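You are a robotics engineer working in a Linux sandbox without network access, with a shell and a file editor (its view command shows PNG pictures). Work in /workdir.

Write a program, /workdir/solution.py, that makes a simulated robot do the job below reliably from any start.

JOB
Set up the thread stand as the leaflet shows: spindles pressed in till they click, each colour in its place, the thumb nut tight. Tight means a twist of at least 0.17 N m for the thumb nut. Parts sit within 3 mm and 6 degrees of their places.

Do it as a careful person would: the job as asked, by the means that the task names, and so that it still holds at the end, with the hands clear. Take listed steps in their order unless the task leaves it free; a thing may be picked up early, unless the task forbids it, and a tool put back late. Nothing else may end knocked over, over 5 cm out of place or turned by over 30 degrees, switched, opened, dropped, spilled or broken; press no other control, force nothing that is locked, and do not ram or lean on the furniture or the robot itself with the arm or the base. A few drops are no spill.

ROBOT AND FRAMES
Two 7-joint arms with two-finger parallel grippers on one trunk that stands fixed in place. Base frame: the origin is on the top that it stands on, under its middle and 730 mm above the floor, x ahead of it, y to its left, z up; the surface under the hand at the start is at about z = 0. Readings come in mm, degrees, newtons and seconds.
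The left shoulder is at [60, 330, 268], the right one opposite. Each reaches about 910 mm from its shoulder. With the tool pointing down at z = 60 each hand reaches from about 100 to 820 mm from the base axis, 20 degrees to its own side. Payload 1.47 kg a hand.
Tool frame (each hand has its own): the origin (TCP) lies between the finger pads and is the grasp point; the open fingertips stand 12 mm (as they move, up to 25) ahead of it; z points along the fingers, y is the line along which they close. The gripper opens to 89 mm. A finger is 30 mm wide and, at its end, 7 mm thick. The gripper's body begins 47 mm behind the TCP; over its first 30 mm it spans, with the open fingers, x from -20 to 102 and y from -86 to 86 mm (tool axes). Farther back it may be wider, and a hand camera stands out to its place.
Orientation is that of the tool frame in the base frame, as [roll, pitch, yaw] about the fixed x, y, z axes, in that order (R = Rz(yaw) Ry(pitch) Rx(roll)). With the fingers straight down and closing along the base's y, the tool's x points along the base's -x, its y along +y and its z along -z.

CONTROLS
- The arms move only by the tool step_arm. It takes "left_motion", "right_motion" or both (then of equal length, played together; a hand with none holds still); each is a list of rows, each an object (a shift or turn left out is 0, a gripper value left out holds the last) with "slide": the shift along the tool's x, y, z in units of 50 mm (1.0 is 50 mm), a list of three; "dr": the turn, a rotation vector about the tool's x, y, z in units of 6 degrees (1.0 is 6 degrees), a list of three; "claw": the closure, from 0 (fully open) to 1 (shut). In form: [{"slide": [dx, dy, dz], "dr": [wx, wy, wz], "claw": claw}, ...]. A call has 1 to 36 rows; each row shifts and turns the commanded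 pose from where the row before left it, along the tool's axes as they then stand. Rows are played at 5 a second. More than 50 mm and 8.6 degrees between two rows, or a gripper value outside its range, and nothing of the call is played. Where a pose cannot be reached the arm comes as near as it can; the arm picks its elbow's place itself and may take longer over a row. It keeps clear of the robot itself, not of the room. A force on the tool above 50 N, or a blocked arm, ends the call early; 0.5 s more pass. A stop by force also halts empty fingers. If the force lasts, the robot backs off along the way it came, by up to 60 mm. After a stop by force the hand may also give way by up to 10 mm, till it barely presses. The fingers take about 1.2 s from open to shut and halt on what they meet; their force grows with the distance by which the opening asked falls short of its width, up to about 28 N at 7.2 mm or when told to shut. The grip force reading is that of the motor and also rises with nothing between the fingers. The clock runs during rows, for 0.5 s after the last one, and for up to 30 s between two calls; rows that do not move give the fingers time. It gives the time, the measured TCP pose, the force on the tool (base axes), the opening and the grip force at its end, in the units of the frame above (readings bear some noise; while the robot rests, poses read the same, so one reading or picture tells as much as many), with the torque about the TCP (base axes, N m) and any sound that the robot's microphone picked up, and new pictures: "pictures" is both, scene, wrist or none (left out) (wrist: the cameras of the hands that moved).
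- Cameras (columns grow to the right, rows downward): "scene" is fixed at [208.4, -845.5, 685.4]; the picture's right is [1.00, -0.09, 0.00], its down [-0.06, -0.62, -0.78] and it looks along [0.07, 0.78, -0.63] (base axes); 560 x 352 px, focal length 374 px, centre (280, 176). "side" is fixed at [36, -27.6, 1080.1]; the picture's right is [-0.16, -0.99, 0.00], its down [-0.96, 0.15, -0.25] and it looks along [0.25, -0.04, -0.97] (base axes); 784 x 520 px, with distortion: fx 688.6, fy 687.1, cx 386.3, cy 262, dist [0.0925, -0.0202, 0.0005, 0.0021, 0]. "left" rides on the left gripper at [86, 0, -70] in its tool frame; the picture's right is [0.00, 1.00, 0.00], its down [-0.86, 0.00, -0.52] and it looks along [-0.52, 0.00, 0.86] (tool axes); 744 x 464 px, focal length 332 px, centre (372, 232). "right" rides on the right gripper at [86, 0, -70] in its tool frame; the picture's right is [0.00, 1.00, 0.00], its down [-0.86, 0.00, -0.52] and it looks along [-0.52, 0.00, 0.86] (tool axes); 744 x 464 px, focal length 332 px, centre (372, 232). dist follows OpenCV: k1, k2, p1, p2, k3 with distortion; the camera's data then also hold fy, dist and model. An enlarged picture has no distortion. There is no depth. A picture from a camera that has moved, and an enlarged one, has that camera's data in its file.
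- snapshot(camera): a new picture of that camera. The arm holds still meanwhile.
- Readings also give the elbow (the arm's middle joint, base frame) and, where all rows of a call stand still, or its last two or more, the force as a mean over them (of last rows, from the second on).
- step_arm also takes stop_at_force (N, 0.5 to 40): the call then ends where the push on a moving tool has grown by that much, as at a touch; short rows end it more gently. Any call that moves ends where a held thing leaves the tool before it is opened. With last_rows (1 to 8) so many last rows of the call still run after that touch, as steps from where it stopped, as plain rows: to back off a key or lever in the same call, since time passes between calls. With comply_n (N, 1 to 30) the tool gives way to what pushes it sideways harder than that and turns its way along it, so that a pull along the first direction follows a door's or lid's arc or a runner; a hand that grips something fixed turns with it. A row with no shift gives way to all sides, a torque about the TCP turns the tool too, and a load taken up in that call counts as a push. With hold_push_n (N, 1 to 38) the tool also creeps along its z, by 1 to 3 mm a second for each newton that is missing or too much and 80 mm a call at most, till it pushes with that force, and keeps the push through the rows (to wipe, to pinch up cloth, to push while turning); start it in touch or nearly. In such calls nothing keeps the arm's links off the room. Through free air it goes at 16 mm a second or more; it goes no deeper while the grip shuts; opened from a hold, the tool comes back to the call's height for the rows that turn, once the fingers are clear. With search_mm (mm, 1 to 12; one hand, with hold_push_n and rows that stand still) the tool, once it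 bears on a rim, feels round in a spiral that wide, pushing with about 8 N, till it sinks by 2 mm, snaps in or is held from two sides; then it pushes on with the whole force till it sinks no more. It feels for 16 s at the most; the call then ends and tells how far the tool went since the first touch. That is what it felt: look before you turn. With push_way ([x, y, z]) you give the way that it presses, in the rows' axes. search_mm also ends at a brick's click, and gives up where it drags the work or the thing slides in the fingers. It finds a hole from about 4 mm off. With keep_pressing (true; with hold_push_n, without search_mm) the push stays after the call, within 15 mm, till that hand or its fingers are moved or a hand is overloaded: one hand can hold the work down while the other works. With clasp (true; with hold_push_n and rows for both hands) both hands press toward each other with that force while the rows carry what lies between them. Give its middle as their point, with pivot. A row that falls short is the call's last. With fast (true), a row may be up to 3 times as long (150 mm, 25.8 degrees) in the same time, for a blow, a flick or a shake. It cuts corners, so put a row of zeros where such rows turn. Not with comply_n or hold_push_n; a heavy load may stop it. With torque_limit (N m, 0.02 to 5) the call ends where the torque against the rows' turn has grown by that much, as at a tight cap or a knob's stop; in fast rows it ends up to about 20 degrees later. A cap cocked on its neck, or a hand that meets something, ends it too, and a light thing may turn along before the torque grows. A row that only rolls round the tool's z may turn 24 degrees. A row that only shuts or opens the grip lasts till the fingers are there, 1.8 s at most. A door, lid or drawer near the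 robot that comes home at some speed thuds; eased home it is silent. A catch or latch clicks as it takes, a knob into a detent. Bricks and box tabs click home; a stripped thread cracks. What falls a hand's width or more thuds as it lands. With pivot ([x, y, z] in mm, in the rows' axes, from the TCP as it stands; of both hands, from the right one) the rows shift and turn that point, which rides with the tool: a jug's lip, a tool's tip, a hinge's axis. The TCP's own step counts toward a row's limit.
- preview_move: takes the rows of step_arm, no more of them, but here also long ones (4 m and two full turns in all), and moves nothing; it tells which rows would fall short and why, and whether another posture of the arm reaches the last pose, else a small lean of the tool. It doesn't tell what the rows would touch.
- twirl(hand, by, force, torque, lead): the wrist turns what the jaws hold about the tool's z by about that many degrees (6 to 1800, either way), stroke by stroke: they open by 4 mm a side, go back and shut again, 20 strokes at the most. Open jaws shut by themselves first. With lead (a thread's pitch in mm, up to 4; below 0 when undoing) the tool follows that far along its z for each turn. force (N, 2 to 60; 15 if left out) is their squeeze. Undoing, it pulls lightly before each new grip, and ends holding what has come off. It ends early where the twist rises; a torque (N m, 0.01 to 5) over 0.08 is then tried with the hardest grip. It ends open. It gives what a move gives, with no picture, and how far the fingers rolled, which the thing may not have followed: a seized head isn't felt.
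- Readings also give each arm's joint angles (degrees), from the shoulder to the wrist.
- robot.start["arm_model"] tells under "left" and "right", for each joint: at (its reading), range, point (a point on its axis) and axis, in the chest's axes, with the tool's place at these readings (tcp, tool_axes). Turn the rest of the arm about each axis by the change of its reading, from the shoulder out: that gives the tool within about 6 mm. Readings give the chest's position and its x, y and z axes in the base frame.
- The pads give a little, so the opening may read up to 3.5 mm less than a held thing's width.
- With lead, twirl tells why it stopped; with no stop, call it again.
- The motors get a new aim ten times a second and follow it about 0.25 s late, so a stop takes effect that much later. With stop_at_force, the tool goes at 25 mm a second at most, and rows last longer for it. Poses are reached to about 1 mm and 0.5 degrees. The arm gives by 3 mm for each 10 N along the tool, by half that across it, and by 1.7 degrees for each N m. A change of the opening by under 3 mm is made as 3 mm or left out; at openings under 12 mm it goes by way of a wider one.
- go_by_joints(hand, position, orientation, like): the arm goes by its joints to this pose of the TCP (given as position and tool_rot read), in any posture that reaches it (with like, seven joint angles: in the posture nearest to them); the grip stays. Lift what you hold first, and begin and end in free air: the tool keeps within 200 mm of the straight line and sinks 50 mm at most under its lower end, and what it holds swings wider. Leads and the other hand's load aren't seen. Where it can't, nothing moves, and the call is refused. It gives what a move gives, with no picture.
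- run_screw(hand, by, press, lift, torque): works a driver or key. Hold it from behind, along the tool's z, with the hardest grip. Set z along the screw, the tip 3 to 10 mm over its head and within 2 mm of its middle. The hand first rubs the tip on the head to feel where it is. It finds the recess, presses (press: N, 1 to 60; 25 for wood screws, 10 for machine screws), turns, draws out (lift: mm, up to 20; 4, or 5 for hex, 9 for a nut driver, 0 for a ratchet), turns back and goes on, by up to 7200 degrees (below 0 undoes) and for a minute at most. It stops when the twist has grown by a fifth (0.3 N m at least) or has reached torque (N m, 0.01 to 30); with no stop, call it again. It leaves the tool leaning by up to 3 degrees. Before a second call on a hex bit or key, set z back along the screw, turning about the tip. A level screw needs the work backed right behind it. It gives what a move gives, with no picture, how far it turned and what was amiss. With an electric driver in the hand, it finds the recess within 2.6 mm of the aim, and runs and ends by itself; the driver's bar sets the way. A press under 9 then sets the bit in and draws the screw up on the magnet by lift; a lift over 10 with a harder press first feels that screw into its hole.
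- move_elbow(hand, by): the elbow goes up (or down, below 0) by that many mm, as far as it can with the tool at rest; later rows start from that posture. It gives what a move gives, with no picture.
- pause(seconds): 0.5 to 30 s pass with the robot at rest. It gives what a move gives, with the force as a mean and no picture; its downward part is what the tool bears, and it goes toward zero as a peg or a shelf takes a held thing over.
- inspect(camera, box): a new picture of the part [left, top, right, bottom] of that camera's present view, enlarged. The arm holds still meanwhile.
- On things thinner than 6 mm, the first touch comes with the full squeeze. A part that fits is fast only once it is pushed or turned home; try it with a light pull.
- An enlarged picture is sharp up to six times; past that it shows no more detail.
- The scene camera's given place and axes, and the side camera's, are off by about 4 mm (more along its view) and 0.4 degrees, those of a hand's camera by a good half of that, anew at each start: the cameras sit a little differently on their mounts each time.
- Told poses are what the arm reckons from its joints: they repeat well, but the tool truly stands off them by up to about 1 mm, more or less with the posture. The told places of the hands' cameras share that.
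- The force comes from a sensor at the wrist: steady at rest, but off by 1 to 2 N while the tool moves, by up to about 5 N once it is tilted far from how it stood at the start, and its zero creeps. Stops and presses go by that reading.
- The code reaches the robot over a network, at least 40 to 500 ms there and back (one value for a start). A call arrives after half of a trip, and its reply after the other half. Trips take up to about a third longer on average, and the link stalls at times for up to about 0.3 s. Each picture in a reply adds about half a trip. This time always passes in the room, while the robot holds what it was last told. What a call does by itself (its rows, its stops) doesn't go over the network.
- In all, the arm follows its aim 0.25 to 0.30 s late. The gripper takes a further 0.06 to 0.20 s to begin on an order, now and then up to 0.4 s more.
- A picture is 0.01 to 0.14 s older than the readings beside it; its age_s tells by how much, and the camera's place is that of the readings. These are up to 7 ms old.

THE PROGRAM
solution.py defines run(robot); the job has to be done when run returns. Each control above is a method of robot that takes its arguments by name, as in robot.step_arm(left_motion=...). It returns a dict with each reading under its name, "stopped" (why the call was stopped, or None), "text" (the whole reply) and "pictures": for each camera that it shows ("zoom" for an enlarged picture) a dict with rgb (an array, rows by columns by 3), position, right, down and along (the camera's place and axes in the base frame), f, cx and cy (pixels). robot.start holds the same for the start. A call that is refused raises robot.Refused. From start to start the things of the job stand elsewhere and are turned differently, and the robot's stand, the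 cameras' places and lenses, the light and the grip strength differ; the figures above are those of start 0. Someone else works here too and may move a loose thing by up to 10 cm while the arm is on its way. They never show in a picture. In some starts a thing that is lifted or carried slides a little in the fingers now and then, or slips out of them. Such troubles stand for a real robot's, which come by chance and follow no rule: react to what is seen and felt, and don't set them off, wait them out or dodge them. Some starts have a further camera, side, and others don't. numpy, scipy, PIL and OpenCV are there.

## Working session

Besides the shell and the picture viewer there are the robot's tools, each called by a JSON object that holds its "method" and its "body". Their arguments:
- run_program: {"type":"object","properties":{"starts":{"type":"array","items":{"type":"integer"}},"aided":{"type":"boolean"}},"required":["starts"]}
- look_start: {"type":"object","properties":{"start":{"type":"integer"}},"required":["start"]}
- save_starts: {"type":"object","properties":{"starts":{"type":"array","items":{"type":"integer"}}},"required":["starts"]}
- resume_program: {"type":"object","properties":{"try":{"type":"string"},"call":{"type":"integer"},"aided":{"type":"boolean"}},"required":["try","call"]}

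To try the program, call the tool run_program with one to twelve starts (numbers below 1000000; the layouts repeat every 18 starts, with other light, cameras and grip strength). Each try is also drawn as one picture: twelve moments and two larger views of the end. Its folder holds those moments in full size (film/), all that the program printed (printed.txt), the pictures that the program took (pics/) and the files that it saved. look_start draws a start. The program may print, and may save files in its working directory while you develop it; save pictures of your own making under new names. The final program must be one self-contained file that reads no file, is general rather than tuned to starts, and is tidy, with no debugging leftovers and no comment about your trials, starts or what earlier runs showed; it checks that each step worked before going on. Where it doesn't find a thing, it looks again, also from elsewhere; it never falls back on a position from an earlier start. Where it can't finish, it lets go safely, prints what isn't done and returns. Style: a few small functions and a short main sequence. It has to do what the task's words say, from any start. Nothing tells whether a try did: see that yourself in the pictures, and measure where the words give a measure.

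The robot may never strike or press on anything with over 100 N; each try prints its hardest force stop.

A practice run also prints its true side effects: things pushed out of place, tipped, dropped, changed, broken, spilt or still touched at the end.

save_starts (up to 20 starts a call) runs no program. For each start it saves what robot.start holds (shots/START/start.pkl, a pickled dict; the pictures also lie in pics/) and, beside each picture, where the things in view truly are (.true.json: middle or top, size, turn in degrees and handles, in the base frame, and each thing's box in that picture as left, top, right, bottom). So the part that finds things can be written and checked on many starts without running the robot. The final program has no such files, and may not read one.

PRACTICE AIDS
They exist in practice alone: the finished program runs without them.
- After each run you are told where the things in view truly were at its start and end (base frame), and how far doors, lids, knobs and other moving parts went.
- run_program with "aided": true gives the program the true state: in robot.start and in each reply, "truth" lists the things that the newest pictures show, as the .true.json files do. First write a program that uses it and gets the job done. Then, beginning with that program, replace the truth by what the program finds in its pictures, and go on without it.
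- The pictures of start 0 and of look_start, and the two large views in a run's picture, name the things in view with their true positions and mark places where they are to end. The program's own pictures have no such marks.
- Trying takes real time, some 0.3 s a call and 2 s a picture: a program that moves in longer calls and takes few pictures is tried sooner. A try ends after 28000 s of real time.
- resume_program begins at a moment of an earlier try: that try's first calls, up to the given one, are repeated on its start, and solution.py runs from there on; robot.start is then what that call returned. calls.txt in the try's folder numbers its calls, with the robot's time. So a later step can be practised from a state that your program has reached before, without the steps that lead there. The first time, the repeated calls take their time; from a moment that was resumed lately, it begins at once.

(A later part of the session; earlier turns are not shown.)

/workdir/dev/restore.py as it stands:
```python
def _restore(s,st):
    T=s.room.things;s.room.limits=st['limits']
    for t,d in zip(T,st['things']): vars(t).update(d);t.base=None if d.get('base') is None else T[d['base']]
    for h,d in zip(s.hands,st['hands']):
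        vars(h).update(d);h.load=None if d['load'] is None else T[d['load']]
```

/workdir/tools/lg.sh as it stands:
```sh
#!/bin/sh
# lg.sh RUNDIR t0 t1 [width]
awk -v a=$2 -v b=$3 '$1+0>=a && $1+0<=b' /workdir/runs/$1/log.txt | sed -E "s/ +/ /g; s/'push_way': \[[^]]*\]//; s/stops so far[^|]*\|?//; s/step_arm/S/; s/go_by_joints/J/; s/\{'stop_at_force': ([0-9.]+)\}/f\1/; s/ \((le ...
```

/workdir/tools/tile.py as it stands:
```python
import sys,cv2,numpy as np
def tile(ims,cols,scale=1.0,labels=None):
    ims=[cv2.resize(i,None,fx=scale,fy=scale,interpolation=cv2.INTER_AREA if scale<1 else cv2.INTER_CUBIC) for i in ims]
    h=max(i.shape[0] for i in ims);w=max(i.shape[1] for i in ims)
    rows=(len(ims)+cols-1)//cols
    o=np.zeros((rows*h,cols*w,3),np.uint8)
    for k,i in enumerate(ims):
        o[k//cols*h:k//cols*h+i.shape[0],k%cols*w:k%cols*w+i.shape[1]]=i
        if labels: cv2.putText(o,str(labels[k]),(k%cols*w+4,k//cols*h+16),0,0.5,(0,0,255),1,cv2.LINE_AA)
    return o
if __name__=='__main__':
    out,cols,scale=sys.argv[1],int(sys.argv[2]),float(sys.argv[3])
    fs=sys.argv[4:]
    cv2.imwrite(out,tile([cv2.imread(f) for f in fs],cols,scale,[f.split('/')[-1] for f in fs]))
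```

View /tmp/a.png

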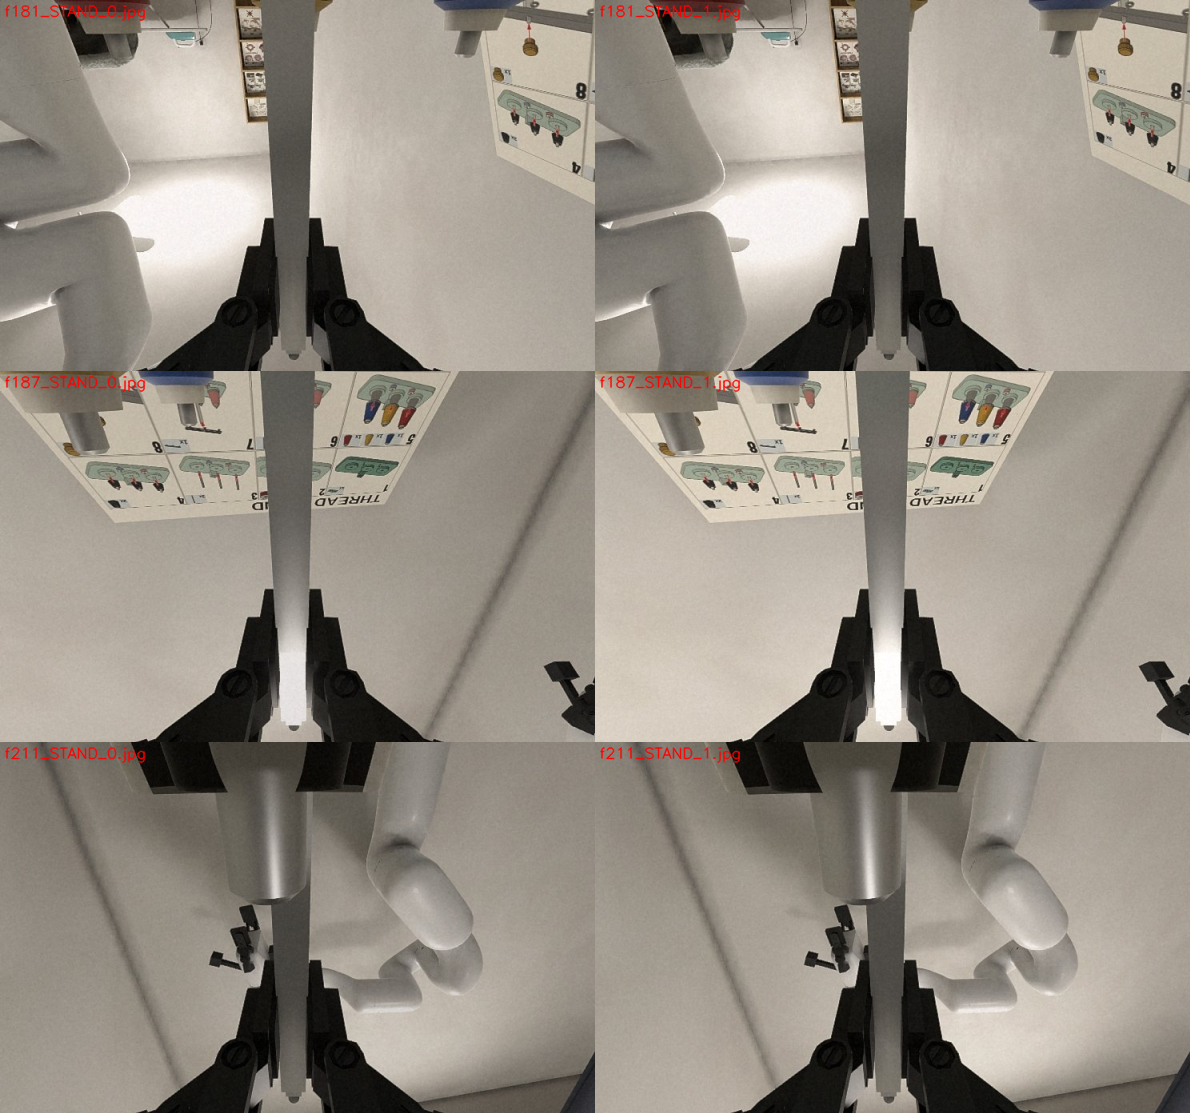

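```bash
cd /workdir && tools/lg.sh 019_start70 160 215 330 | cut -c1-330; echo; tools/lg.sh 019_start70 300 360 200 | grep -v "fit "
```

```text
 163.0 S right 1 [ 428. -264.7 320.3] F [ 0.3 -0.2 0. ] T [0.03, 0.04, 0.01] o 29.20 
 164.9 J right 0 [ 302.5 -336.7 325.2] F [0.5 0.4 0. ] T [-0.05, 0.06, 0.01] o 29.20 [ 3. -34. 0. 130. -4. 99. -15.] 
 166.8 J right 0 [ 302.1 -336.6 69.6] F [0.1 0.1 0.1] T [-0.01, 0.0, 0.0] o 29.20 [ 2. -16. 0. 161. -5. 49. -12.] 
 168.0 fit 72 confirm BOBBIN ag 0.99 [ 288.5 -340.7 8.3] t0.1 y17 moved [-0.4 -0.1 0.3] turned [-0.1 -0. 0. ] 0.3s
 168.0 confirm red bobbin True [ 288.2 -340.8 8. ] t0.0 y17 err [ 0.2 0.2 -0.2] tilt 0
 170.3 S right 1 [ 297.3 -337.4 55.4] F [0.7 0.1 0.3] T [0.0, 0.09, -0.01] o 29.20 
 172.0 S right 5 f5 [ 293.6 -339.7 37.9] F [0.1 0.2 0.3] T [-0.01, 0.0, 0.0] o 29.20 
 173.3 S right 1 [ 293.6 -338.3 37.9] F [0.3 0.5 0.3] T [-0.05, 0.03, 0.01] o 19.60 
 175.3 S right 6 [ 293.6 -338.7 82.6] F [ 0.1 -0.1 -0.2] T [0.02, 0.01, -0.01] o 19.60 
 178.1 J right 0 [ 293.7 -338.8 127.5] F [0.2 0.4 0. ] T [-0.05, 0.01, 0.01] o 19.60 [ 2. -27. 0. 159. -5. 63. -13.] 
 180.8 J right 0 [258.8 -48.2 127.1] F [ 0.5 -0.2 0.1] T [0.05, 0.06, -0.03] o 19.20 [ 56. -4. 0. 137. -1. 62. -3.] 
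 182.7 J right 0 [258.5 -46.7 81.4] F [0.7 0.2 0. ] T [-0.02, 0.09, -0.03] o 19.20 [ 56. 2. 0. 140. -1. 54. -3.] 
 183.8 fit 73 measure_load BOBBIN ag 0.78 [255.4 -52.2 52.9] t0.5 y27 moved [-0.5 -0.4 1.6] turned [ 0.4 -0.2 -0. ] 0.3s
 183.8 fit 74 measure_load BOBBIN ag 0.82 [255.7 -51.6 53.1] t3.1 y27 moved [-0.4 0. 1.8] turned [ 2.6 -1.6 0. ] 0.3s
 183.8 fit 75 measure_load BOBBIN ag 0.84 [256. -51.1 53.4] t3.3 y27 moved [-0.1 0.5 2.1] turned [ 2.8 -1.7 -0. ] 0.5s
 183.8 fit 76 measure_hosts STAND ag 0.86 [267.3 6.7 0.5] t0.1 y27 moved [-0.3 0. 0.4] turned [0. 0. 0.] 0.7s
 187.3 S right 2 [258.8 -46.6 72.7] F [0.1 0. 0. ] T [0.01, 0.0, -0.02] o 19.20 
 188.7 S right 3 f4 [258.8 -46.4 67.1] F [ 0.5 -0.1 0.3] T [0.04, 0.06, -0.03] o 19.20 
 190.6 S right 11 f3.5 [258.8 -45.8 63.2] F [ 0.2 -0.1 0.4] T [0.0, 0.03, -0.01] o 19.20 stopped in row 6: FORCE
 190.6 lower red bobbin (8, 1, 3.5) False [ 0.6 0.5 14.5]
 192.2 S right 7 f6 [258.4 -46.3 62.4] F [ 0.2 -0.2 0.6] T [-0.01, 0.05, -0.02] o 19.20 stopped in row 4: FORCE
 192.2 lower red bobbin (8, 1, 6) False [ 0. 0.2 13.7]
 193.6 S right 6 f6 [258.4 -46.3 62.4] F [ 0.3 -0.3 0.8] T [-0.01, 0.07, -0.02] o 19.20 stopped in row 4: FORCE
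 193.6 lower red bobbin (8, 1, 6) False [ 0. 0.2 13.7]
 198.7 S right 2 {'hold_push_n': 4, 'search_mm': 3, } [258.6 -46. 49.3] F [-0.5 -2.7 3.3] T [-0.1, 0.25, -0.05] o 19.20 the right tool went since the first touch: [0.4, 0.6, -12.6] | stopped in row 2: the force on the tool passed its limit at 71 N (the readings are from after the stop)
 198.7 lower red bobbin (12, 4, 6) True [0.4 0.4 0.6]
 198.7 lower red bobbin (np.float64(6.004716776278322), 1, 4) True [0.4 0.4 0.6]
 200.7 S right 1 [257.5 -46.9 48.7] F [ 0.7 -0.1 0.4] T [0.03, 0.08, -0.03] o 20.40 stopped in row 1: the force on the tool passed its limit at 50 N (the readings are from after the stop)
 202.0 S right 3 [257. -47.2 83. ] F [ 0.9 -0.5 -0.1] T [0.07, 0.12, -0.06] o 19.20 
 203.1 fit 77 confirm BOBBIN ag 0.13 [256.7 -46.6 19.5] t2.4 y27 moved [ 1.9 5.7 -1. ] turned [-0.3 2.3 0. ] 0.4s
 203.1 fit 78 confirm BOBBIN ag 0.10 [247.2 -50.7 20.7] t1.3 y27 moved [-6.9 1.9 0.2] turned [ 0.5 -1.3 -0. ] 0.3s
 203.1 confirm red bobbin False ERR [ 1. -0.2 -33.7] tilt 0
 203.1 PRINT Trying again: the red bobbin is not where it was left.
 205.4 J right 0 [291.6 0. 205.2] F [ 0. -0.1 0.3] T [0.01, -0.01, 0.0] o 19.20 [ 55. -11. 0. 133. -0. 58. 0.] 
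 207.3 S right 1 [291.6 0.1 204.4] F [ 0.4 -0.5 0.2] T [0.08, 0.06, 0.0] o 88.80 heard: thud
 208.5 fit 79 confirm BOBBIN ag 0.13 [258.9 -58.5 20.8] t1.6 y27 moved [ 3.9 -6.4 0.3] turned [ 1.5 -0.3 -0. ] 0.3s
 208.5 fit 80 confirm BOBBIN ag 0.14 [258.8 -58.6 20.6] t4.7 y27 moved [ 4.5 -5.6 0.1] turned [-4. -2.8 0.1] 0.3s
 208.5 confirm red bobbin False ERR [ 23. 170.8 16.3] tilt 90
 211.9 J right 0 [203.6 -16.1 204.8] F [ 0.5 -0.8 0.3] T [0.12, 0.07, -0.01] o 88.80 [ 66. -23. 0. 143. -0. 60. -79.] 
 213.1 fit 81 confirm BOBBIN ag 0.09 [259.3 -45.7 20.5] t0.4 y27 moved [ 4.3 6.5 -0. ] turned [ 0.3 0.3 -0. ] 0.3s
 213.1 fit 82 confirm BOBBIN ag 0.09 [253.6 -59.8 20.9] t3.3 y27 moved [-0.1 -7.3 0.4] turned [ 1.1 3. -0. ] 0.3s
 213.1 confirm red bobbin False ERR [ 23. 170.8 16.3] tilt 90

 302.4 S left 2 [257.6 -58.5 73.7] F [-0.2 -0.3 0. ] T [0.04, -0.02, 0.0] o 20.80 
 303.5 S left 2 f4 [257.5 -58.8 67.2] F [-0.3 -0.1 0.1] T [0.01, -0.04, 0.0] o 20.80 
 306.3 S left 10 f3.5 [257.4 -59. 56.8] F [-0.1 -0.5 0. ] T [0.06, -0.01, -0.01] o 20.80 
 306.3 lower red bobbin (8, 1, 3.5) True [-0.2 -0.3 7.3]
 306.3 lower red bobbin (12, 4, 6) True [-0.2 -0.3 7.3]
 308.2 S left 6 f4 [257.2 -58.9 52.8] F [ 0. -0.4 0.2] T [0.05, -0.01, -0.01] o 20.80 
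 308.2 lower red bobbin (np.float64(2.203601969898749), 1, 4) True [-0.4 -0.1 3.3]
 309.3 S left 1 [257.2 -59. 52.8] F [-0.1 -0.4 0. ] T [0.06, -0.01, 0.0] o 28.80 
 310.6 S left 3 [257.6 -59. 85.1] F [ 0. -0.8 0.3] T [0.09, 0.0, -0.01] o 28.80 
 311.8 confirm red bobbin True [254.8 -52.3 20. ] t0.0 y27 err [ 0.8 -0.3 -0.2] tilt 0 offset [-0.2 -0.3 -0.4] t0.1 y3
 311.8 PLAN blue bobbin place [ 226.2 -222.8 9.9] t90.2 y89 0.9s NONE
 311.8 PLAN blue bobbin rest [ 226.2 -222.8 9.9] t90.2 y89 2.9s right pitch 90 [-16.5 -0. 22.6] w 21 costs 1.22 1.09 [ 46. -28. 0. 171. -13. 49. -123.]
 318.2 S right 1 [ 305.6 -501.8 380.5] F [ 0.7 -0.9 0.5] T [0.15, 0.11, 0.01] o 28.80 
 321.1 J left 0 [331.6 457.2 379.9] F [-0.1 -0.2 -0.1] T [0.02, -0.01, 0.0] o 28.80 [-25. -44. 0. 132. 0. 80. -0.] 
 324.6 J right 0 [ 222. -206.4 67.6] F [ 0.7 -0.2 0.4] T [0.06, 0.1, -0.03] o 28.80 [ 46. -28. 0. 171. -13. 49. -123.] 
 325.8 confirm blue bobbin True [ 238.5 -223.3 9.9] t90.3 y-92 err [ 0.7 0. -0.2] tilt 90
 327.6 S right 1 [ 222. -210.8 53.6] F [ 0.7 -0.7 0.8] T [0.15, 0.1, -0.03] o 28.80 
 329.5 S right 6 f5 [ 222. -216.5 31.9] F [ 1. -0.2 0.4] T [0.06, 0.13, -0.04] o 28.80 
 331.1 S right 1 [ 222. -216.3 32.1] F [ 0.8 -0.1 1.1] T [0.09, 0.11, -0.03] o 20.40 
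 333.0 S right 6 [ 221.9 -216.4 76.4] F [ 0.8 -0.8 0.2] T [0.13, 0.11, -0.04] o 20.00 
 333.0 PRINT Trying again: J was refused: it found no way there; nothing moved.
 333.0 PRINT Trying again: J was refused: it found no way there; nothing moved.
 333.0 PRINT Trying again: J was refused: it found no way there; nothing moved.
 333.0 PRINT Trying again: J was refused: it found no way there; nothing moved.
 342.4 J right 0 [ 221.2 -143.6 65.1] F [ 0.6 0.1 -0.2] T [0.03, 0.06, -0.04] o 20.00 [ -13. 34. 55. 128. -11. 87. -153.] 
 346.3 S right 16 f4 [ 220.6 -143.4 32.8] F [ 0.6 0. -0.1] T [0.05, 0.04, -0.04] o 20.00 
 347.9 S right 1 [ 220.5 -143.5 32.9] F [ 0.8 0. -0.2] T [0.03, 0.09, -0.06] o 28.00 
 349.4 S right 4 [ 220.7 -143.7 70. ] F [ 0.7 0.5 -0.6] T [-0.03, 0.11, -0.01] o 28.00 
 350.6 confirm blue bobbin False err [ 2.1 -0.1 -0.4] tilt 0
 350.6 PRINT Trying again: the blue bobbin is not where it was left.
 353.0 J right 0 [ 220.9 -142.6 189.8] F [ 0.4 0.4 -0.3] T [-0.01, 0.07, -0.02] o 28.00 [ -30. 21. 75. 124. -1. 103. -156.] 
 356.9 J right 0 [255.3 -98.5 184.2] F [ 0.6 -1. 0.2] T [0.16, 0.08, 0.0] o 28.00 [ 50. -31. 0. 153. -0. 58. 0.] 
 358.9 S right 1 [255.4 -98.5 184.1] F [ 0.7 -1. 0.4] T [0.16, 0.09, 0.0] o 88.40 
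```

```bash
cd /workdir && tools/lg.sh 019_start79 50 60 200 | grep -n -i "holder" | head -40; tools/lg.sh 019_start79 410 520 180 | grep -v "candidates"
```

```text
9: 56.4 search right cone holder [269.2 197.2 21. ] 4.1s 0.86 [173.2 233.2 4. ] t0.0 y-180
10: 56.4 fit 26 candidates HOLDER ag 0.97 [174.2 232.2 7.7] t0.3 y180 moved [-1.1 0.1 -0.3] turned [-0.1 0.3 -0.3] 0.2s
11: 56.4 fit 27 candidates HOLDER ag 0.98 [173.9 232.3 7.4] t0.4 y180 moved [ 0.1 0.3 -0.6] turned [-0.1 0.4 -0.3] 0.2s
12: 56.4 fit 28 candidates HOLDER ag 0.96 [174.2 232.2 7.8] t0.3 y180 moved [-1. 0.6 -0.2] turned [-0.2 0.2 -0.2] 0.2s
13: 56.4 fit 29 candidates HOLDER ag 0.96 [174.1 232.2 7.9] t0.5 y60 moved [ 1.9 -1.3 -4.9] turned [-10. -16.8 -0.1] 0.2s
14: 56.4 search middle cone holder [269.2 197.2 21. ] 3.2s 0.86 [143.1 131.2 9.9] t20.0 y-90
15: 56.4 fit 30 candidates HOLDER ag 0.96 [140.8 131.6 4.8] t19.7 y-90 moved [ 0.4 -0. -1. ] turned [1.2 0.3 0.2] 0.2s
16: 56.4 fit 31 candidates HOLDER ag 0.97 [140.9 131.6 4.9] t19.7 y-90 moved [-1.1 -0. -0.9] turned [1.2 0.3 0.2] 0.2s
17: 56.4 fit 32 candidates HOLDER ag 0.57 [152.4 131.3 22.5] t93.5 y-90 moved [-1.2 0.1 -1. ] turned [-1. 4.5 0.1] 0.2s
18: 56.4 fit 33 candidates HOLDER ag 0.57 [152.4 131.4 22.8] t94.2 y-90 moved [-0.8 -0.3 -1. ] turned [-1. 3.8 0.4] 0.2s
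19: 56.4 search left cone holder [269.2 197.2 21. ] 3.1s 0.67 [308.2 101.2 4. ] t0.0 y-180
20: 56.4 fit 34 candidates HOLDER ag 0.96 [308.4 101.6 8.5] t0.6 y-180 moved [-0.4 0.2 0.5] turned [-0.1 0.6 0.2] 0.3s
21: 56.4 fit 35 candidates HOLDER ag 0.96 [308.4 101.6 8.5] t0.6 y-180 moved [-0.4 0.2 0.5] turned [-0.1 0.6 0.2] 0.2s
22: 56.4 fit 36 candidates HOLDER ag 0.67 [312.9 102.8 39.5] t178.8 y-180 moved [-0.5 0.2 -2.5] turned [ 1.2 -0.2 0. ] 0.2s
23: 56.4 fit 37 candidates HOLDER ag 0.96 [308.4 101.6 8.6] t0.6 y-180 moved [-1.2 -0.2 0.6] turned [-0.1 0.6 0.2] 0.3s
25: 56.4 scan right cone holder [174.3 232.2 8. ] t0.0 y180 err [0.3 0.2 0. ] tilt 0
26: 56.4 scan middle cone holder [141.4 131.6 5.8] t19.7 y-90 err [ 0.7 0.2 -0.2] tilt 20
27: 56.4 scan left cone holder [313.3 102.9 42.1] t178.8 y-180 ERR [5.4 2.3 0.1] tilt 0
 411.5 S left 19 f14 [190. -31.2 145. ] F [ 0.4 0.5 -0.2] T [-0.07, 0.06, -0.01] o 0.00 heard: snap | stopped in row 18: FORCE
 412.5 S left 2 [190.1 -31. 172.7] F [ 0.3 0.2 -0.2] T [-0.04, 0.05, -0.01] o 0.00 
 412.5 PLAN left cone holder place [313.3 102.9 42.1] t178.8 y-180 0.0s NONE
 412.5 PLAN left cone holder rest [313.3 102.9 42.1] t178.8 y-180 2.3s NONE
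 412.5 PLAN left cone holder rest [313.3 102.9 42.1] t178.8 y-180 0.6s left pitch -135 [12. -0. 4.4] w 34 costs 0.71 1.62 [ 64. -21. 0. 174. -92. 36. 137.]
 417.2 S left 1 [190.1 -31. 172.3] F [ 0.3 0.1 -0.1] T [-0.02, 0.05, -0.01] o 41.60 
 418.4 J left 0 [189.9 -30.7 176.8] F [ 0.3 0.6 -0.2] T [-0.1, 0.05, -0.01] o 41.60 [ 70. -13. 0. 140. -0. 53. 7.] 
 421.7 J left 0 [261.4 110.4 77.5] F [ 0.7 -0.2 -0.2] T [0.02, 0.06, 0.0] o 41.60 [ 64. -21. 0. 174. -92. 36. 137.] 
 422.8 fit 112 confirm HOLDER ag 0.55 [313.8 100.6 42.1] t178.5 y171 moved [ 0.2 -2.3 0. ] turned [0.2 0.8 0.1] 0.2s
 422.8 confirm left cone holder True [313.8 100.6 42.2] t178.5 y171 ERR [ 5.6 -1. 0.2] tilt 0
 424.2 S left 1 [272.4 106.5 67.1] F [ 0.7 -0.3 -0.2] T [0.02, 0.07, 0.01] o 41.60 
 427.0 S left 11 f5 [302.4 102.3 37.1] F [ 0.4 -0.2 -0.2] T [0.02, 0.04, 0.01] o 41.60 
 428.2 S left 1 [302.3 102.4 37. ] F [ 0.5 0. -0.2] T [0.0, 0.02, -0.01] o 32.80 
 430.1 S left 6 [302.4 102.8 81.6] F [ 0.6 0.2 -0.4] T [-0.02, 0.04, -0.03] o 32.80 
 434.5 J left 0 [215.7 140.1 68.5] F [ 0.7 0.4 -0.1] T [-0.05, 0.06, 0.06] o 32.80 [ 54. 9. 0. 134. -4. 82. -4.] 
 438.5 S left 17 f4 [215.9 139.9 37.4] F [ 0.3 0.2 -0.6] T [0.01, 0.05, 0.02] o 32.80 
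 440.0 S left 1 [216. 139.9 37.3] F [ 0.5 0.3 -0.3] T [-0.01, 0.07, 0.04] o 40.90 
 441.6 S left 5 [216.3 139.9 95.6] F [ 0.7 0.1 -0.3] T [0.0, 0.07, 0.04] o 40.90 
 442.7 fit 113 confirm HOLDER ag 0.25 [217.7 139. 27. ] t89.3 y-68 moved [-1.6 3.4 1.5] turned [0.7 0.4 2.6] 0.2s
 442.7 fit 114 confirm HOLDER ag 0.25 [217.7 139. 27. ] t89.3 y-68 moved [-1.6 3.4 1.5] turned [0.7 0.4 2.6] 0.2s
 442.7 confirm left cone holder False ERR [ 0.1 -7. 3.7] tilt 99
 442.7 PRINT Trying again: the left cone holder is not where it was left.
 445.2 J left 0 [250.4 101.2 204.5] F [ 0.3 0.2 -0.2] T [-0.04, 0.05, -0.01] o 40.90 [ 16. -39. 30. 150. 20. 66. -18.] 
 446.8 S left 1 [250.4 101. 204.7] F [ 0.1 0.3 -0.3] T [-0.05, 0.02, -0.01] o 88.70 
 447.8 fit 115 confirm HOLDER ag 0.22 [216.8 138.9 26.2] t89.9 y-87 moved [-2.3 3.4 0.5] turned [0.1 0.1 1.6] 0.2s
 447.8 fit 116 confirm HOLDER ag 0.22 [216.8 138.9 26.2] t89.9 y-87 moved [-2.3 3.4 0.5] turned [0.1 0.1 1.6] 0.2s
 447.8 confirm left cone holder False ERR [ 0.1 -7. 3.7] tilt 99
 450.5 J left 0 [258.5 190.6 205. ] F [0.1 0.1 0. ] T [-0.01, 0.01, -0.02] o 88.70 [ -1. -55. 30. 158. 25. 75. 50.] 
 451.6 fit 117 confirm HOLDER ag 0.23 [219. 141.9 25.8] t91.7 y124 moved [ 0.3 6.6 -0.5] turned [-1.4 -0.8 0.1] 0.2s
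 451.6 fit 118 confirm HOLDER ag 0.23 [219. 141.9 25.8] t91.7 y124 moved [ 0.3 6.6 -0.5] turned [-1.4 -0.8 0.1] 0.2s
 451.6 confirm left cone holder False ERR [ 0.1 -7. 3.7] tilt 99
 456.8 J left 0 [224.6 162.2 215. ] F [ 0. 0.1 -0.3] T [-0.03, 0.02, -0.01] o 88.70 [ -14. -48. 30. 153. 39. 92. -142.] 
 457.9 fit 119 confirm HOLDER ag 0.29 [217.7 140.8 25.8] t89.6 y-69 moved [-1.2 5.4 0.1] turned [0.4 0.3 1. ] 0.2s
 457.9 fit 120 confirm HOLDER ag 0.29 [217.7 140.8 25.8] t89.6 y-69 moved [-1.2 5.4 0.1] turned [0.4 0.3 1. ] 0.2s
 457.9 confirm left cone holder False ERR [ 0.1 -7. 3.7] tilt 99
 461.6 J left 0 [250.4 101.3 187.3] F [ 0.1 0.1 -0.3] T [-0.02, 0.01, -0.02] o 88.70 [ 18. -37. 30. 152. 20. 62. -17.] 
 462.7 search left cone holder [210.1 150. 8. ] 3.2s 0.86 [200.8 173. 21. ] t98.0 y34
 475.4 J left 0 [224.4 168.9 211.7] F [ 0. 0. -0.2] T [-0.02, 0.01, -0.01] o 88.70 [ -16. -49. 30. 154. 39. 93. -143.] 
 481.2 J left 0 [258.9 198.2 201.5] F [-0.1 0. 0.1] T [-0.01, -0.01, -0.01] o 88.70 [ -2. -56. 30. 159. 25. 75. 50.] 
 484.6 J left 0 [252.6 108.6 201.8] F [ 0.3 0.1 -0.1] T [-0.01, 0.04, -0.01] o 88.70 [ 15. -40. 30. 151. 21. 66. -18.] 
 485.7 fit 133 verify HOLDER ag 0.90 [201.4 171.3 24. ] t98.8 y33 moved [-0.4 0.4 -1.1] turned [-1. 1.6 0.3] 0.9s
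 485.7 fit 134 verify HOLDER ag 0.47 [203.8 168.8 30.5] t99.7 y33 moved [-2.3 3. -4.9] turned [ 0.7 0.5 -0.3] 0.9s
 485.7 fit 135 verify HOLDER ag 0.90 [201.4 171.3 23.9] t98.8 y33 moved [ 3.6 -4.8 8.9] turned [ 1.7 -2.7 -0.5] 0.8s
 485.7 verify left cone holder True [201.4 171.3 25. ] t98.8 y33 err [0.5 0.2 0.4] tilt 99
 485.7 PLAN left cone holder place [201.4 171.3 25. ] t98.8 y33 3.2s left pitch -45 [ 8.4 -0. 38.2] w 29 costs 1.40 2.74 [ 32. 31. 30. 118. -18. 93. -157.]
 493.4 S left 1 [252.4 109. 201.8] F [ 0. 0.1 -0.2] T [-0.01, 0.01, -0.01] o 37.30 
 497.0 J left 0 [229. 103.9 65. ] F [0.4 0. 0.5] T [-0.06, 0.01, 0.04] o 37.30 [ 32. 31. 30. 118. -18. 93. -157.] 
 498.1 fit 136 confirm HOLDER ag 0.94 [201. 170.8 24.9] t98.7 y-118 moved [-0.5 -0.5 -0.1] turned [-0.2 0. -0.2] 0.3s
 498.1 confirm left cone holder True [201. 170.8 25. ] t98.7 y-118 err [ 0. -0.4 0.4] tilt 99
 500.1 S left 1 [224.4 115.6 56.7] F [0.4 0.2 0.2] T [-0.04, 0.01, 0.03] o 37.30 
 502.3 S left 8 f5 [215.6 138.3 40.1] F [0.6 0.2 0. ] T [-0.03, 0.05, 0.06] o 37.30 
 503.5 S left 1 [215.7 138.3 40.2] F [0.8 0.3 0.3] T [-0.02, 0.04, 0.06] o 28.10 
 505.5 S left 6 [215.2 138.1 85.4] F [ 0.6 0.2 -0.2] T [-0.02, 0.05, 0.06] o 28.10 
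 510.2 J left 0 [214.9 138.1 213.8] F [ 0.5 0.4 -0.2] T [-0.03, 0.04, 0.06] o 28.10 [ -11. 16. 75. 121. -15. 112. -158.] 
 515.6 J left 0 [ 312.6 -126.7 213.5] F [ 0. 0.1 -0.8] T [-0.04, 0.03, 0.01] o 28.10 [ 44. 20. 0. 101. 43. 80. 56.] 
 516.5 J left 0 [ 312.2 -126.9 168. ] F [-0.3 0.2 -0.8] T [-0.06, 0.02, 0.03] o 28.10 [ 44. 23. 0. 104. 44. 76. 53.] 
 517.6 fit 137 measure_load HOLDER ag 0.98 [ 293.5 -137.3 136. ] t0.1 y134 moved [-0.6 -0. 0.1] turned [ 0. 0.1 -0. ] 0.2s
 517.6 fit 138 measure_load HOLDER ag 0.98 [ 293.4 -137.3 136. ] t0.1 y134 moved [-0.7 -0. 0.1] turned [-0. 0.2 -0. ] 0.2s
 517.6 fit 139 measure_load HOLDER ag 0.98 [ 293.4 -137.3 136. ] t0.1 y134 moved [-0.7 -0. 0.1] turned [-0. 0.2 -0. ] 0.4s
 517.6 fit 140 measure_hosts STAND ag 0.81 [234.8 -89.2 -0.3] t0.0 y134 moved [ 0.2 0.8 -0.6] turned [ 0. -0. 0.] 0.5s
```

```bash
cd /workdir && python3 tools/tile.py /tmp/a.png 2 0.8 runs/019_start79/f034_* runs/019_start79/f112_* ; cat tools/offline.py tools/pics.py dev/debug.py; ls runs/019_start79/pics | head -50
```

```text
exec(open('/workdir/tools/pics.py').read());exec(open('/workdir/dev/restore.py').read())
class FakeRobot:
    class Refused(Exception): pass
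    def __init__(s,run,start): s.run,s.start=run,start
    def snapshot(s,camera): return {'text':'','pictures':{camera:shot_of(f'/workdir/runs/{s.run}/pics/000_{camera}.png')}}
def offline(run,t):
    D=pickle.load(open(f'/workdir/runs/{run}/states.pkl','rb'))
    st=min(D['states'],key=lambda s:abs(s['time']-t))
    job=Job(FakeRobot(run,D['start']));_restore(job,st);job.link.readings=st['readings'];return job
import sys,json,glob,pickle,time
sys.path.insert(0,'/workdir/tools')
exec(''.join(open(f).read() for f in sorted(glob.glob('/workdir/src/*.py'))))
from tile import tile
np.set_printoptions(precision=1,suppress=True,linewidth=190)
def shot_of(fn):
    d=json.load(open(fn.rsplit('.',1)[0]+'.json'));d['rgb']=cv2.imread(fn)[:,:,::-1].copy();return d
def draw(pic,*items):
    im=pic.rgb[:,:,::-1].copy()
    for shape,pose in items:
        pts=apply(pose,shape.contour(apply(inverse(pose),pic.eye))[0]);pts=pts[pic.shows(pts)]
        for u,v in pic.project(pts): cv2.circle(im,(int(round(u*16)),int(round(v*16))),16,(255,0,255),-1,cv2.LINE_8,4)
    return im
def pp(p): return '%s t%.1f y%.0f'%(p[:3,3],tilt_of(p),np.degrees(np.arctan2(p[1,0],p[0,0])))


# ================= DEBUG (dev builds only)
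import time as _t,pickle as _pk,traceback as _tb,builtins as _b
np.set_printoptions(precision=1,suppress=True,linewidth=190)
_f=open('log.txt','w');_N=[0];_T=[0];_NAME={}
def _log(*a): _f.write('%6.1f '%_T[0]+' '.join(('%.2f'%x if isinstance(x,(float,np.floating)) else str(x)) for x in a)+'\n');_f.flush()
def print(*a):
    _log('PRINT',*a)
def _pp(p): return '%s t%.1f y%.0f'%(p[:3,3],tilt_of(p),np.degrees(np.arctan2(p[1,0],p[0,0])))
def _wrap(owner,name):
    def deco(w):
        f=getattr(owner,name) if owner else globals()[name]
        g=lambda *a,**k:w(f,*a,**k)
        setattr(owner,name,g) if owner else globals().__setitem__(name,g)
    return deco
_TR=[]
def _err(thing):
    key={'cone':'thread cone','stand':'stand base','rack':'board','tray':'board'}.get(thing.name.split()[-1],thing.name.split()[-1])
    c=[t for t in _TR if t['name'].endswith(key)]
    if not c or thing.pose is None or thing.kind is LEAFLETS: return ''
    t=min(c,key=lambda t:norm(thing.middle-t['centre']));e=thing.middle-t['centre']
    return '%s %s tilt %s'%('ERR' if norm(e)>3.5 else 'err',e,t.get('tilt'))
_SKIP=('time:','left_','right_','chest','stops so far')
@_wrap(Link,'call')
def _(f,s,c,**k):
    r=f(s,c,**k)
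    if r.get('truth') and r.get('pictures'): _TR[:]=r['truth']['things'] if isinstance(r['truth'],dict) else r['truth']
    if 'time' in r:
        _T[0]=r['time'];h=k.get('hand') or ('left' if 'left_motion' in k else 'right')
        extra=[l for l in r['text'].split('\n') if l and not l.startswith(_SKIP) and 'joints allow' not in l and 'head pan' not in l]
        if c!='pause' or len(extra)>1:
            rows=k.get(h+'_motion',[])
            _log('  ',c,h,len(rows),{a:b for a,b in k.items() if a not in('hand','position','orientation','like') and 'motion' not in a} or '',np.array(r[h+'_position']),'F',np.array(r[h+'_force']),'T',r[h+'_wrist_torque'],'o',r[h+'_opening'],np.round(k['like']) if 'like' in k else '',' | '.join(extra).replace('the force on the tool changed by as much as was asked','FORCE').split('; the commanded')[0])
    return r
def _overlay(pic,shape,pose,fn):
    im=pic.rgb[:,:,::-1].copy()
    pts,_=shape.contour(apply(inverse(pose),pic.eye));pts=apply(pose,pts);pts=pts[pic.shows(pts)]
    for u,v in pic.project(pts): cv2.circle(im,(int(round(u*16)),int(round(v*16))),16,(255,0,255),-1,cv2.LINE_8,4)
    cv2.imwrite(fn,im,[cv2.IMWRITE_JPEG_QUALITY,85])
for _k,_v in list(globals().items()):
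    if isinstance(_v,Shape): _NAME[id(_v)]=_k
import sys as _sys
@_wrap(None,'fit_edges')
def _(f,pics,shape,guess,*a,**k):
    t=_t.process_time();pose,ag=f(pics,shape,guess,*a,**k)
    fr=_sys._getframe(2);who=[]
    while fr and len(who)<1:
        if fr.f_code.co_name not in('fit_thing','best','<genexpr>','<listcomp>'): who.append(fr.f_code.co_name)
        fr=fr.f_back
    if who[0] in('fit_mount',) or who[0]=='check_others' and ag>.4: return pose,ag
    _N[0]+=1;n=_NAME.get(id(shape),'x')
    for i,p in enumerate(pics): _overlay(p,shape,pose,'f%03d_%s_%d.jpg'%(_N[0],n,i))
    _log('  fit',_N[0],who[0],n,'ag',ag,_pp(pose),'moved',apply(pose,shape.middle)-apply(guess,shape.middle),'turned',turn_of(pose@inverse(guess)),'%.1fs'%(_t.process_time()-t))
    return pose,ag
for _n in('confirm','verify'):
    @_wrap(Finder,_n)
    def _(f,s,hand,thing,*a,_n=_n,**k):
        r=f(s,hand,thing,*a,**k);_log(' '+_n,thing.name,r,_pp(thing.pose) if r else '',_err(thing),*(['offset',_pp(thing.offset)] if r and thing.host and norm(thing.offset[:2,3])<20 else []));return r
@_wrap(Finder,'scan')
def _(f,s,hand,c,w,things):
    T=[t for t in things if t.lost];f(s,hand,c,w,things)
    for t in T:_log(' scan',t.name,'LOST' if t.lost else _pp(t.pose),_err(t))
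@_wrap(None,'lower')
def _(f,hand,*a):
    r=f(hand,*a);_log(' lower',hand.load.name,a,r,hand.load.offset[:3,3]);return r
@_wrap(None,'search')
def _(f,pic,thing,c,hw,*a,**k):
    t=_t.process_time();r=f(pic,thing,c,hw,*a,**k)
    if hw>60:_log('  search',thing.name,c,'%.1fs'%(_t.process_time()-t),*([r[0][1],_pp(r[0][0])] if r else []))
    return r
@_wrap(None,'fit_mount')
def _(f,*a,**k):
    r=f(*a,**k);_log(' mount',len(a[0]),r[0][:3,3],turn_of(r[0]).round(2).tolist(),_pp(r[1]));return r
@_wrap(Planner,'move')
def _(f,pl,part,grips,goals,height,but):
    t=_t.process_time();p=f(pl,part,grips,goals,height,but)
    if grips:_log('PLAN',part.name,'place' if height else 'rest','ideal' if but else '',_pp(part.pose),'%.1fs'%(_t.process_time()-t),*([p.hand.name,'pitch %.0f'%np.degrees(np.arctan2(p.grip.tool[2,0],-p.grip.tool[2,2])),inverse(p.grip.tool)[:3,3],'w',p.grip.width,'costs',p.grip.cost,p.cost,np.round(p.joints)] if p else ['NONE']))
    return p
_JOB=[];_ST=[]
def _state(tag):
    s=_JOB[0];T=s.room.things
    _ST.append(dict(tag=tag,time=_T[0],readings={k:v for k,v in s.link.readings.items() if k not in('pictures','truth')},limits=s.room.limits,
        things=[{k:(T.index(v) if isinstance(v,Thing) else v) for k,v in vars(t).items() if k not in('kind','host')} for t in T],
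        hands=[dict(mount=h.mount,grey=h.grey,load_pose=h.load_pose,aim=h.aim,load=T.index(h.load) if h.load else None) for h in s.hands]))
    _pk.dump(dict(start={k:v for k,v in s.link.robot.start.items() if k not in('pictures','truth')},states=_ST),open('states.pkl','wb'))
@_wrap(Job,'__init__')
def _(f,s,r):
    f(s,r);_JOB.append(s)
for _o,_n in ((Job,'take'),(Job,'leave'),(Finder,'seek')):
    @_wrap(_o,_n)
    def _(f,*a,_n=_n,**k):
        _state(_n);return f(*a,**k)
@_wrap(None,'run')
def _(f,robot):
    try: f(robot)
    except Exception: _log(_tb.format_exc());_b.print(_tb.format_exc().split('\n')[-2])
    _log('END cpu',_t.process_time())
000_left.json
000_left.png
000_right.json
000_right.png
000_scene.json
000_scene.png
000_side.json
000_side.png
001_left.json
001_left.png
002_right.json
002_right.png
007_right.json
007_right.png
012_left.json
012_left.png
015_zoom.json
015_zoom.png
016_zoom.json
016_zoom.png
020_zoom.json
020_zoom.png
021_zoom.json
021_zoom.png
022_zoom.json
022_zoom.png
023_zoom.json
023_zoom.png
027_zoom.json
027_zoom.png
028_zoom.json
028_zoom.png
035_zoom.json
035_zoom.png
038_zoom.json
038_zoom.png
042_zoom.json
042_zoom.png
045_zoom.json
045_zoom.png
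049_zoom.json
049_zoom.png
050_zoom.json
050_zoom.png
051_zoom.json
051_zoom.png
053_zoom.json
053_zoom.png
054_zoom.json
054_zoom.png
```

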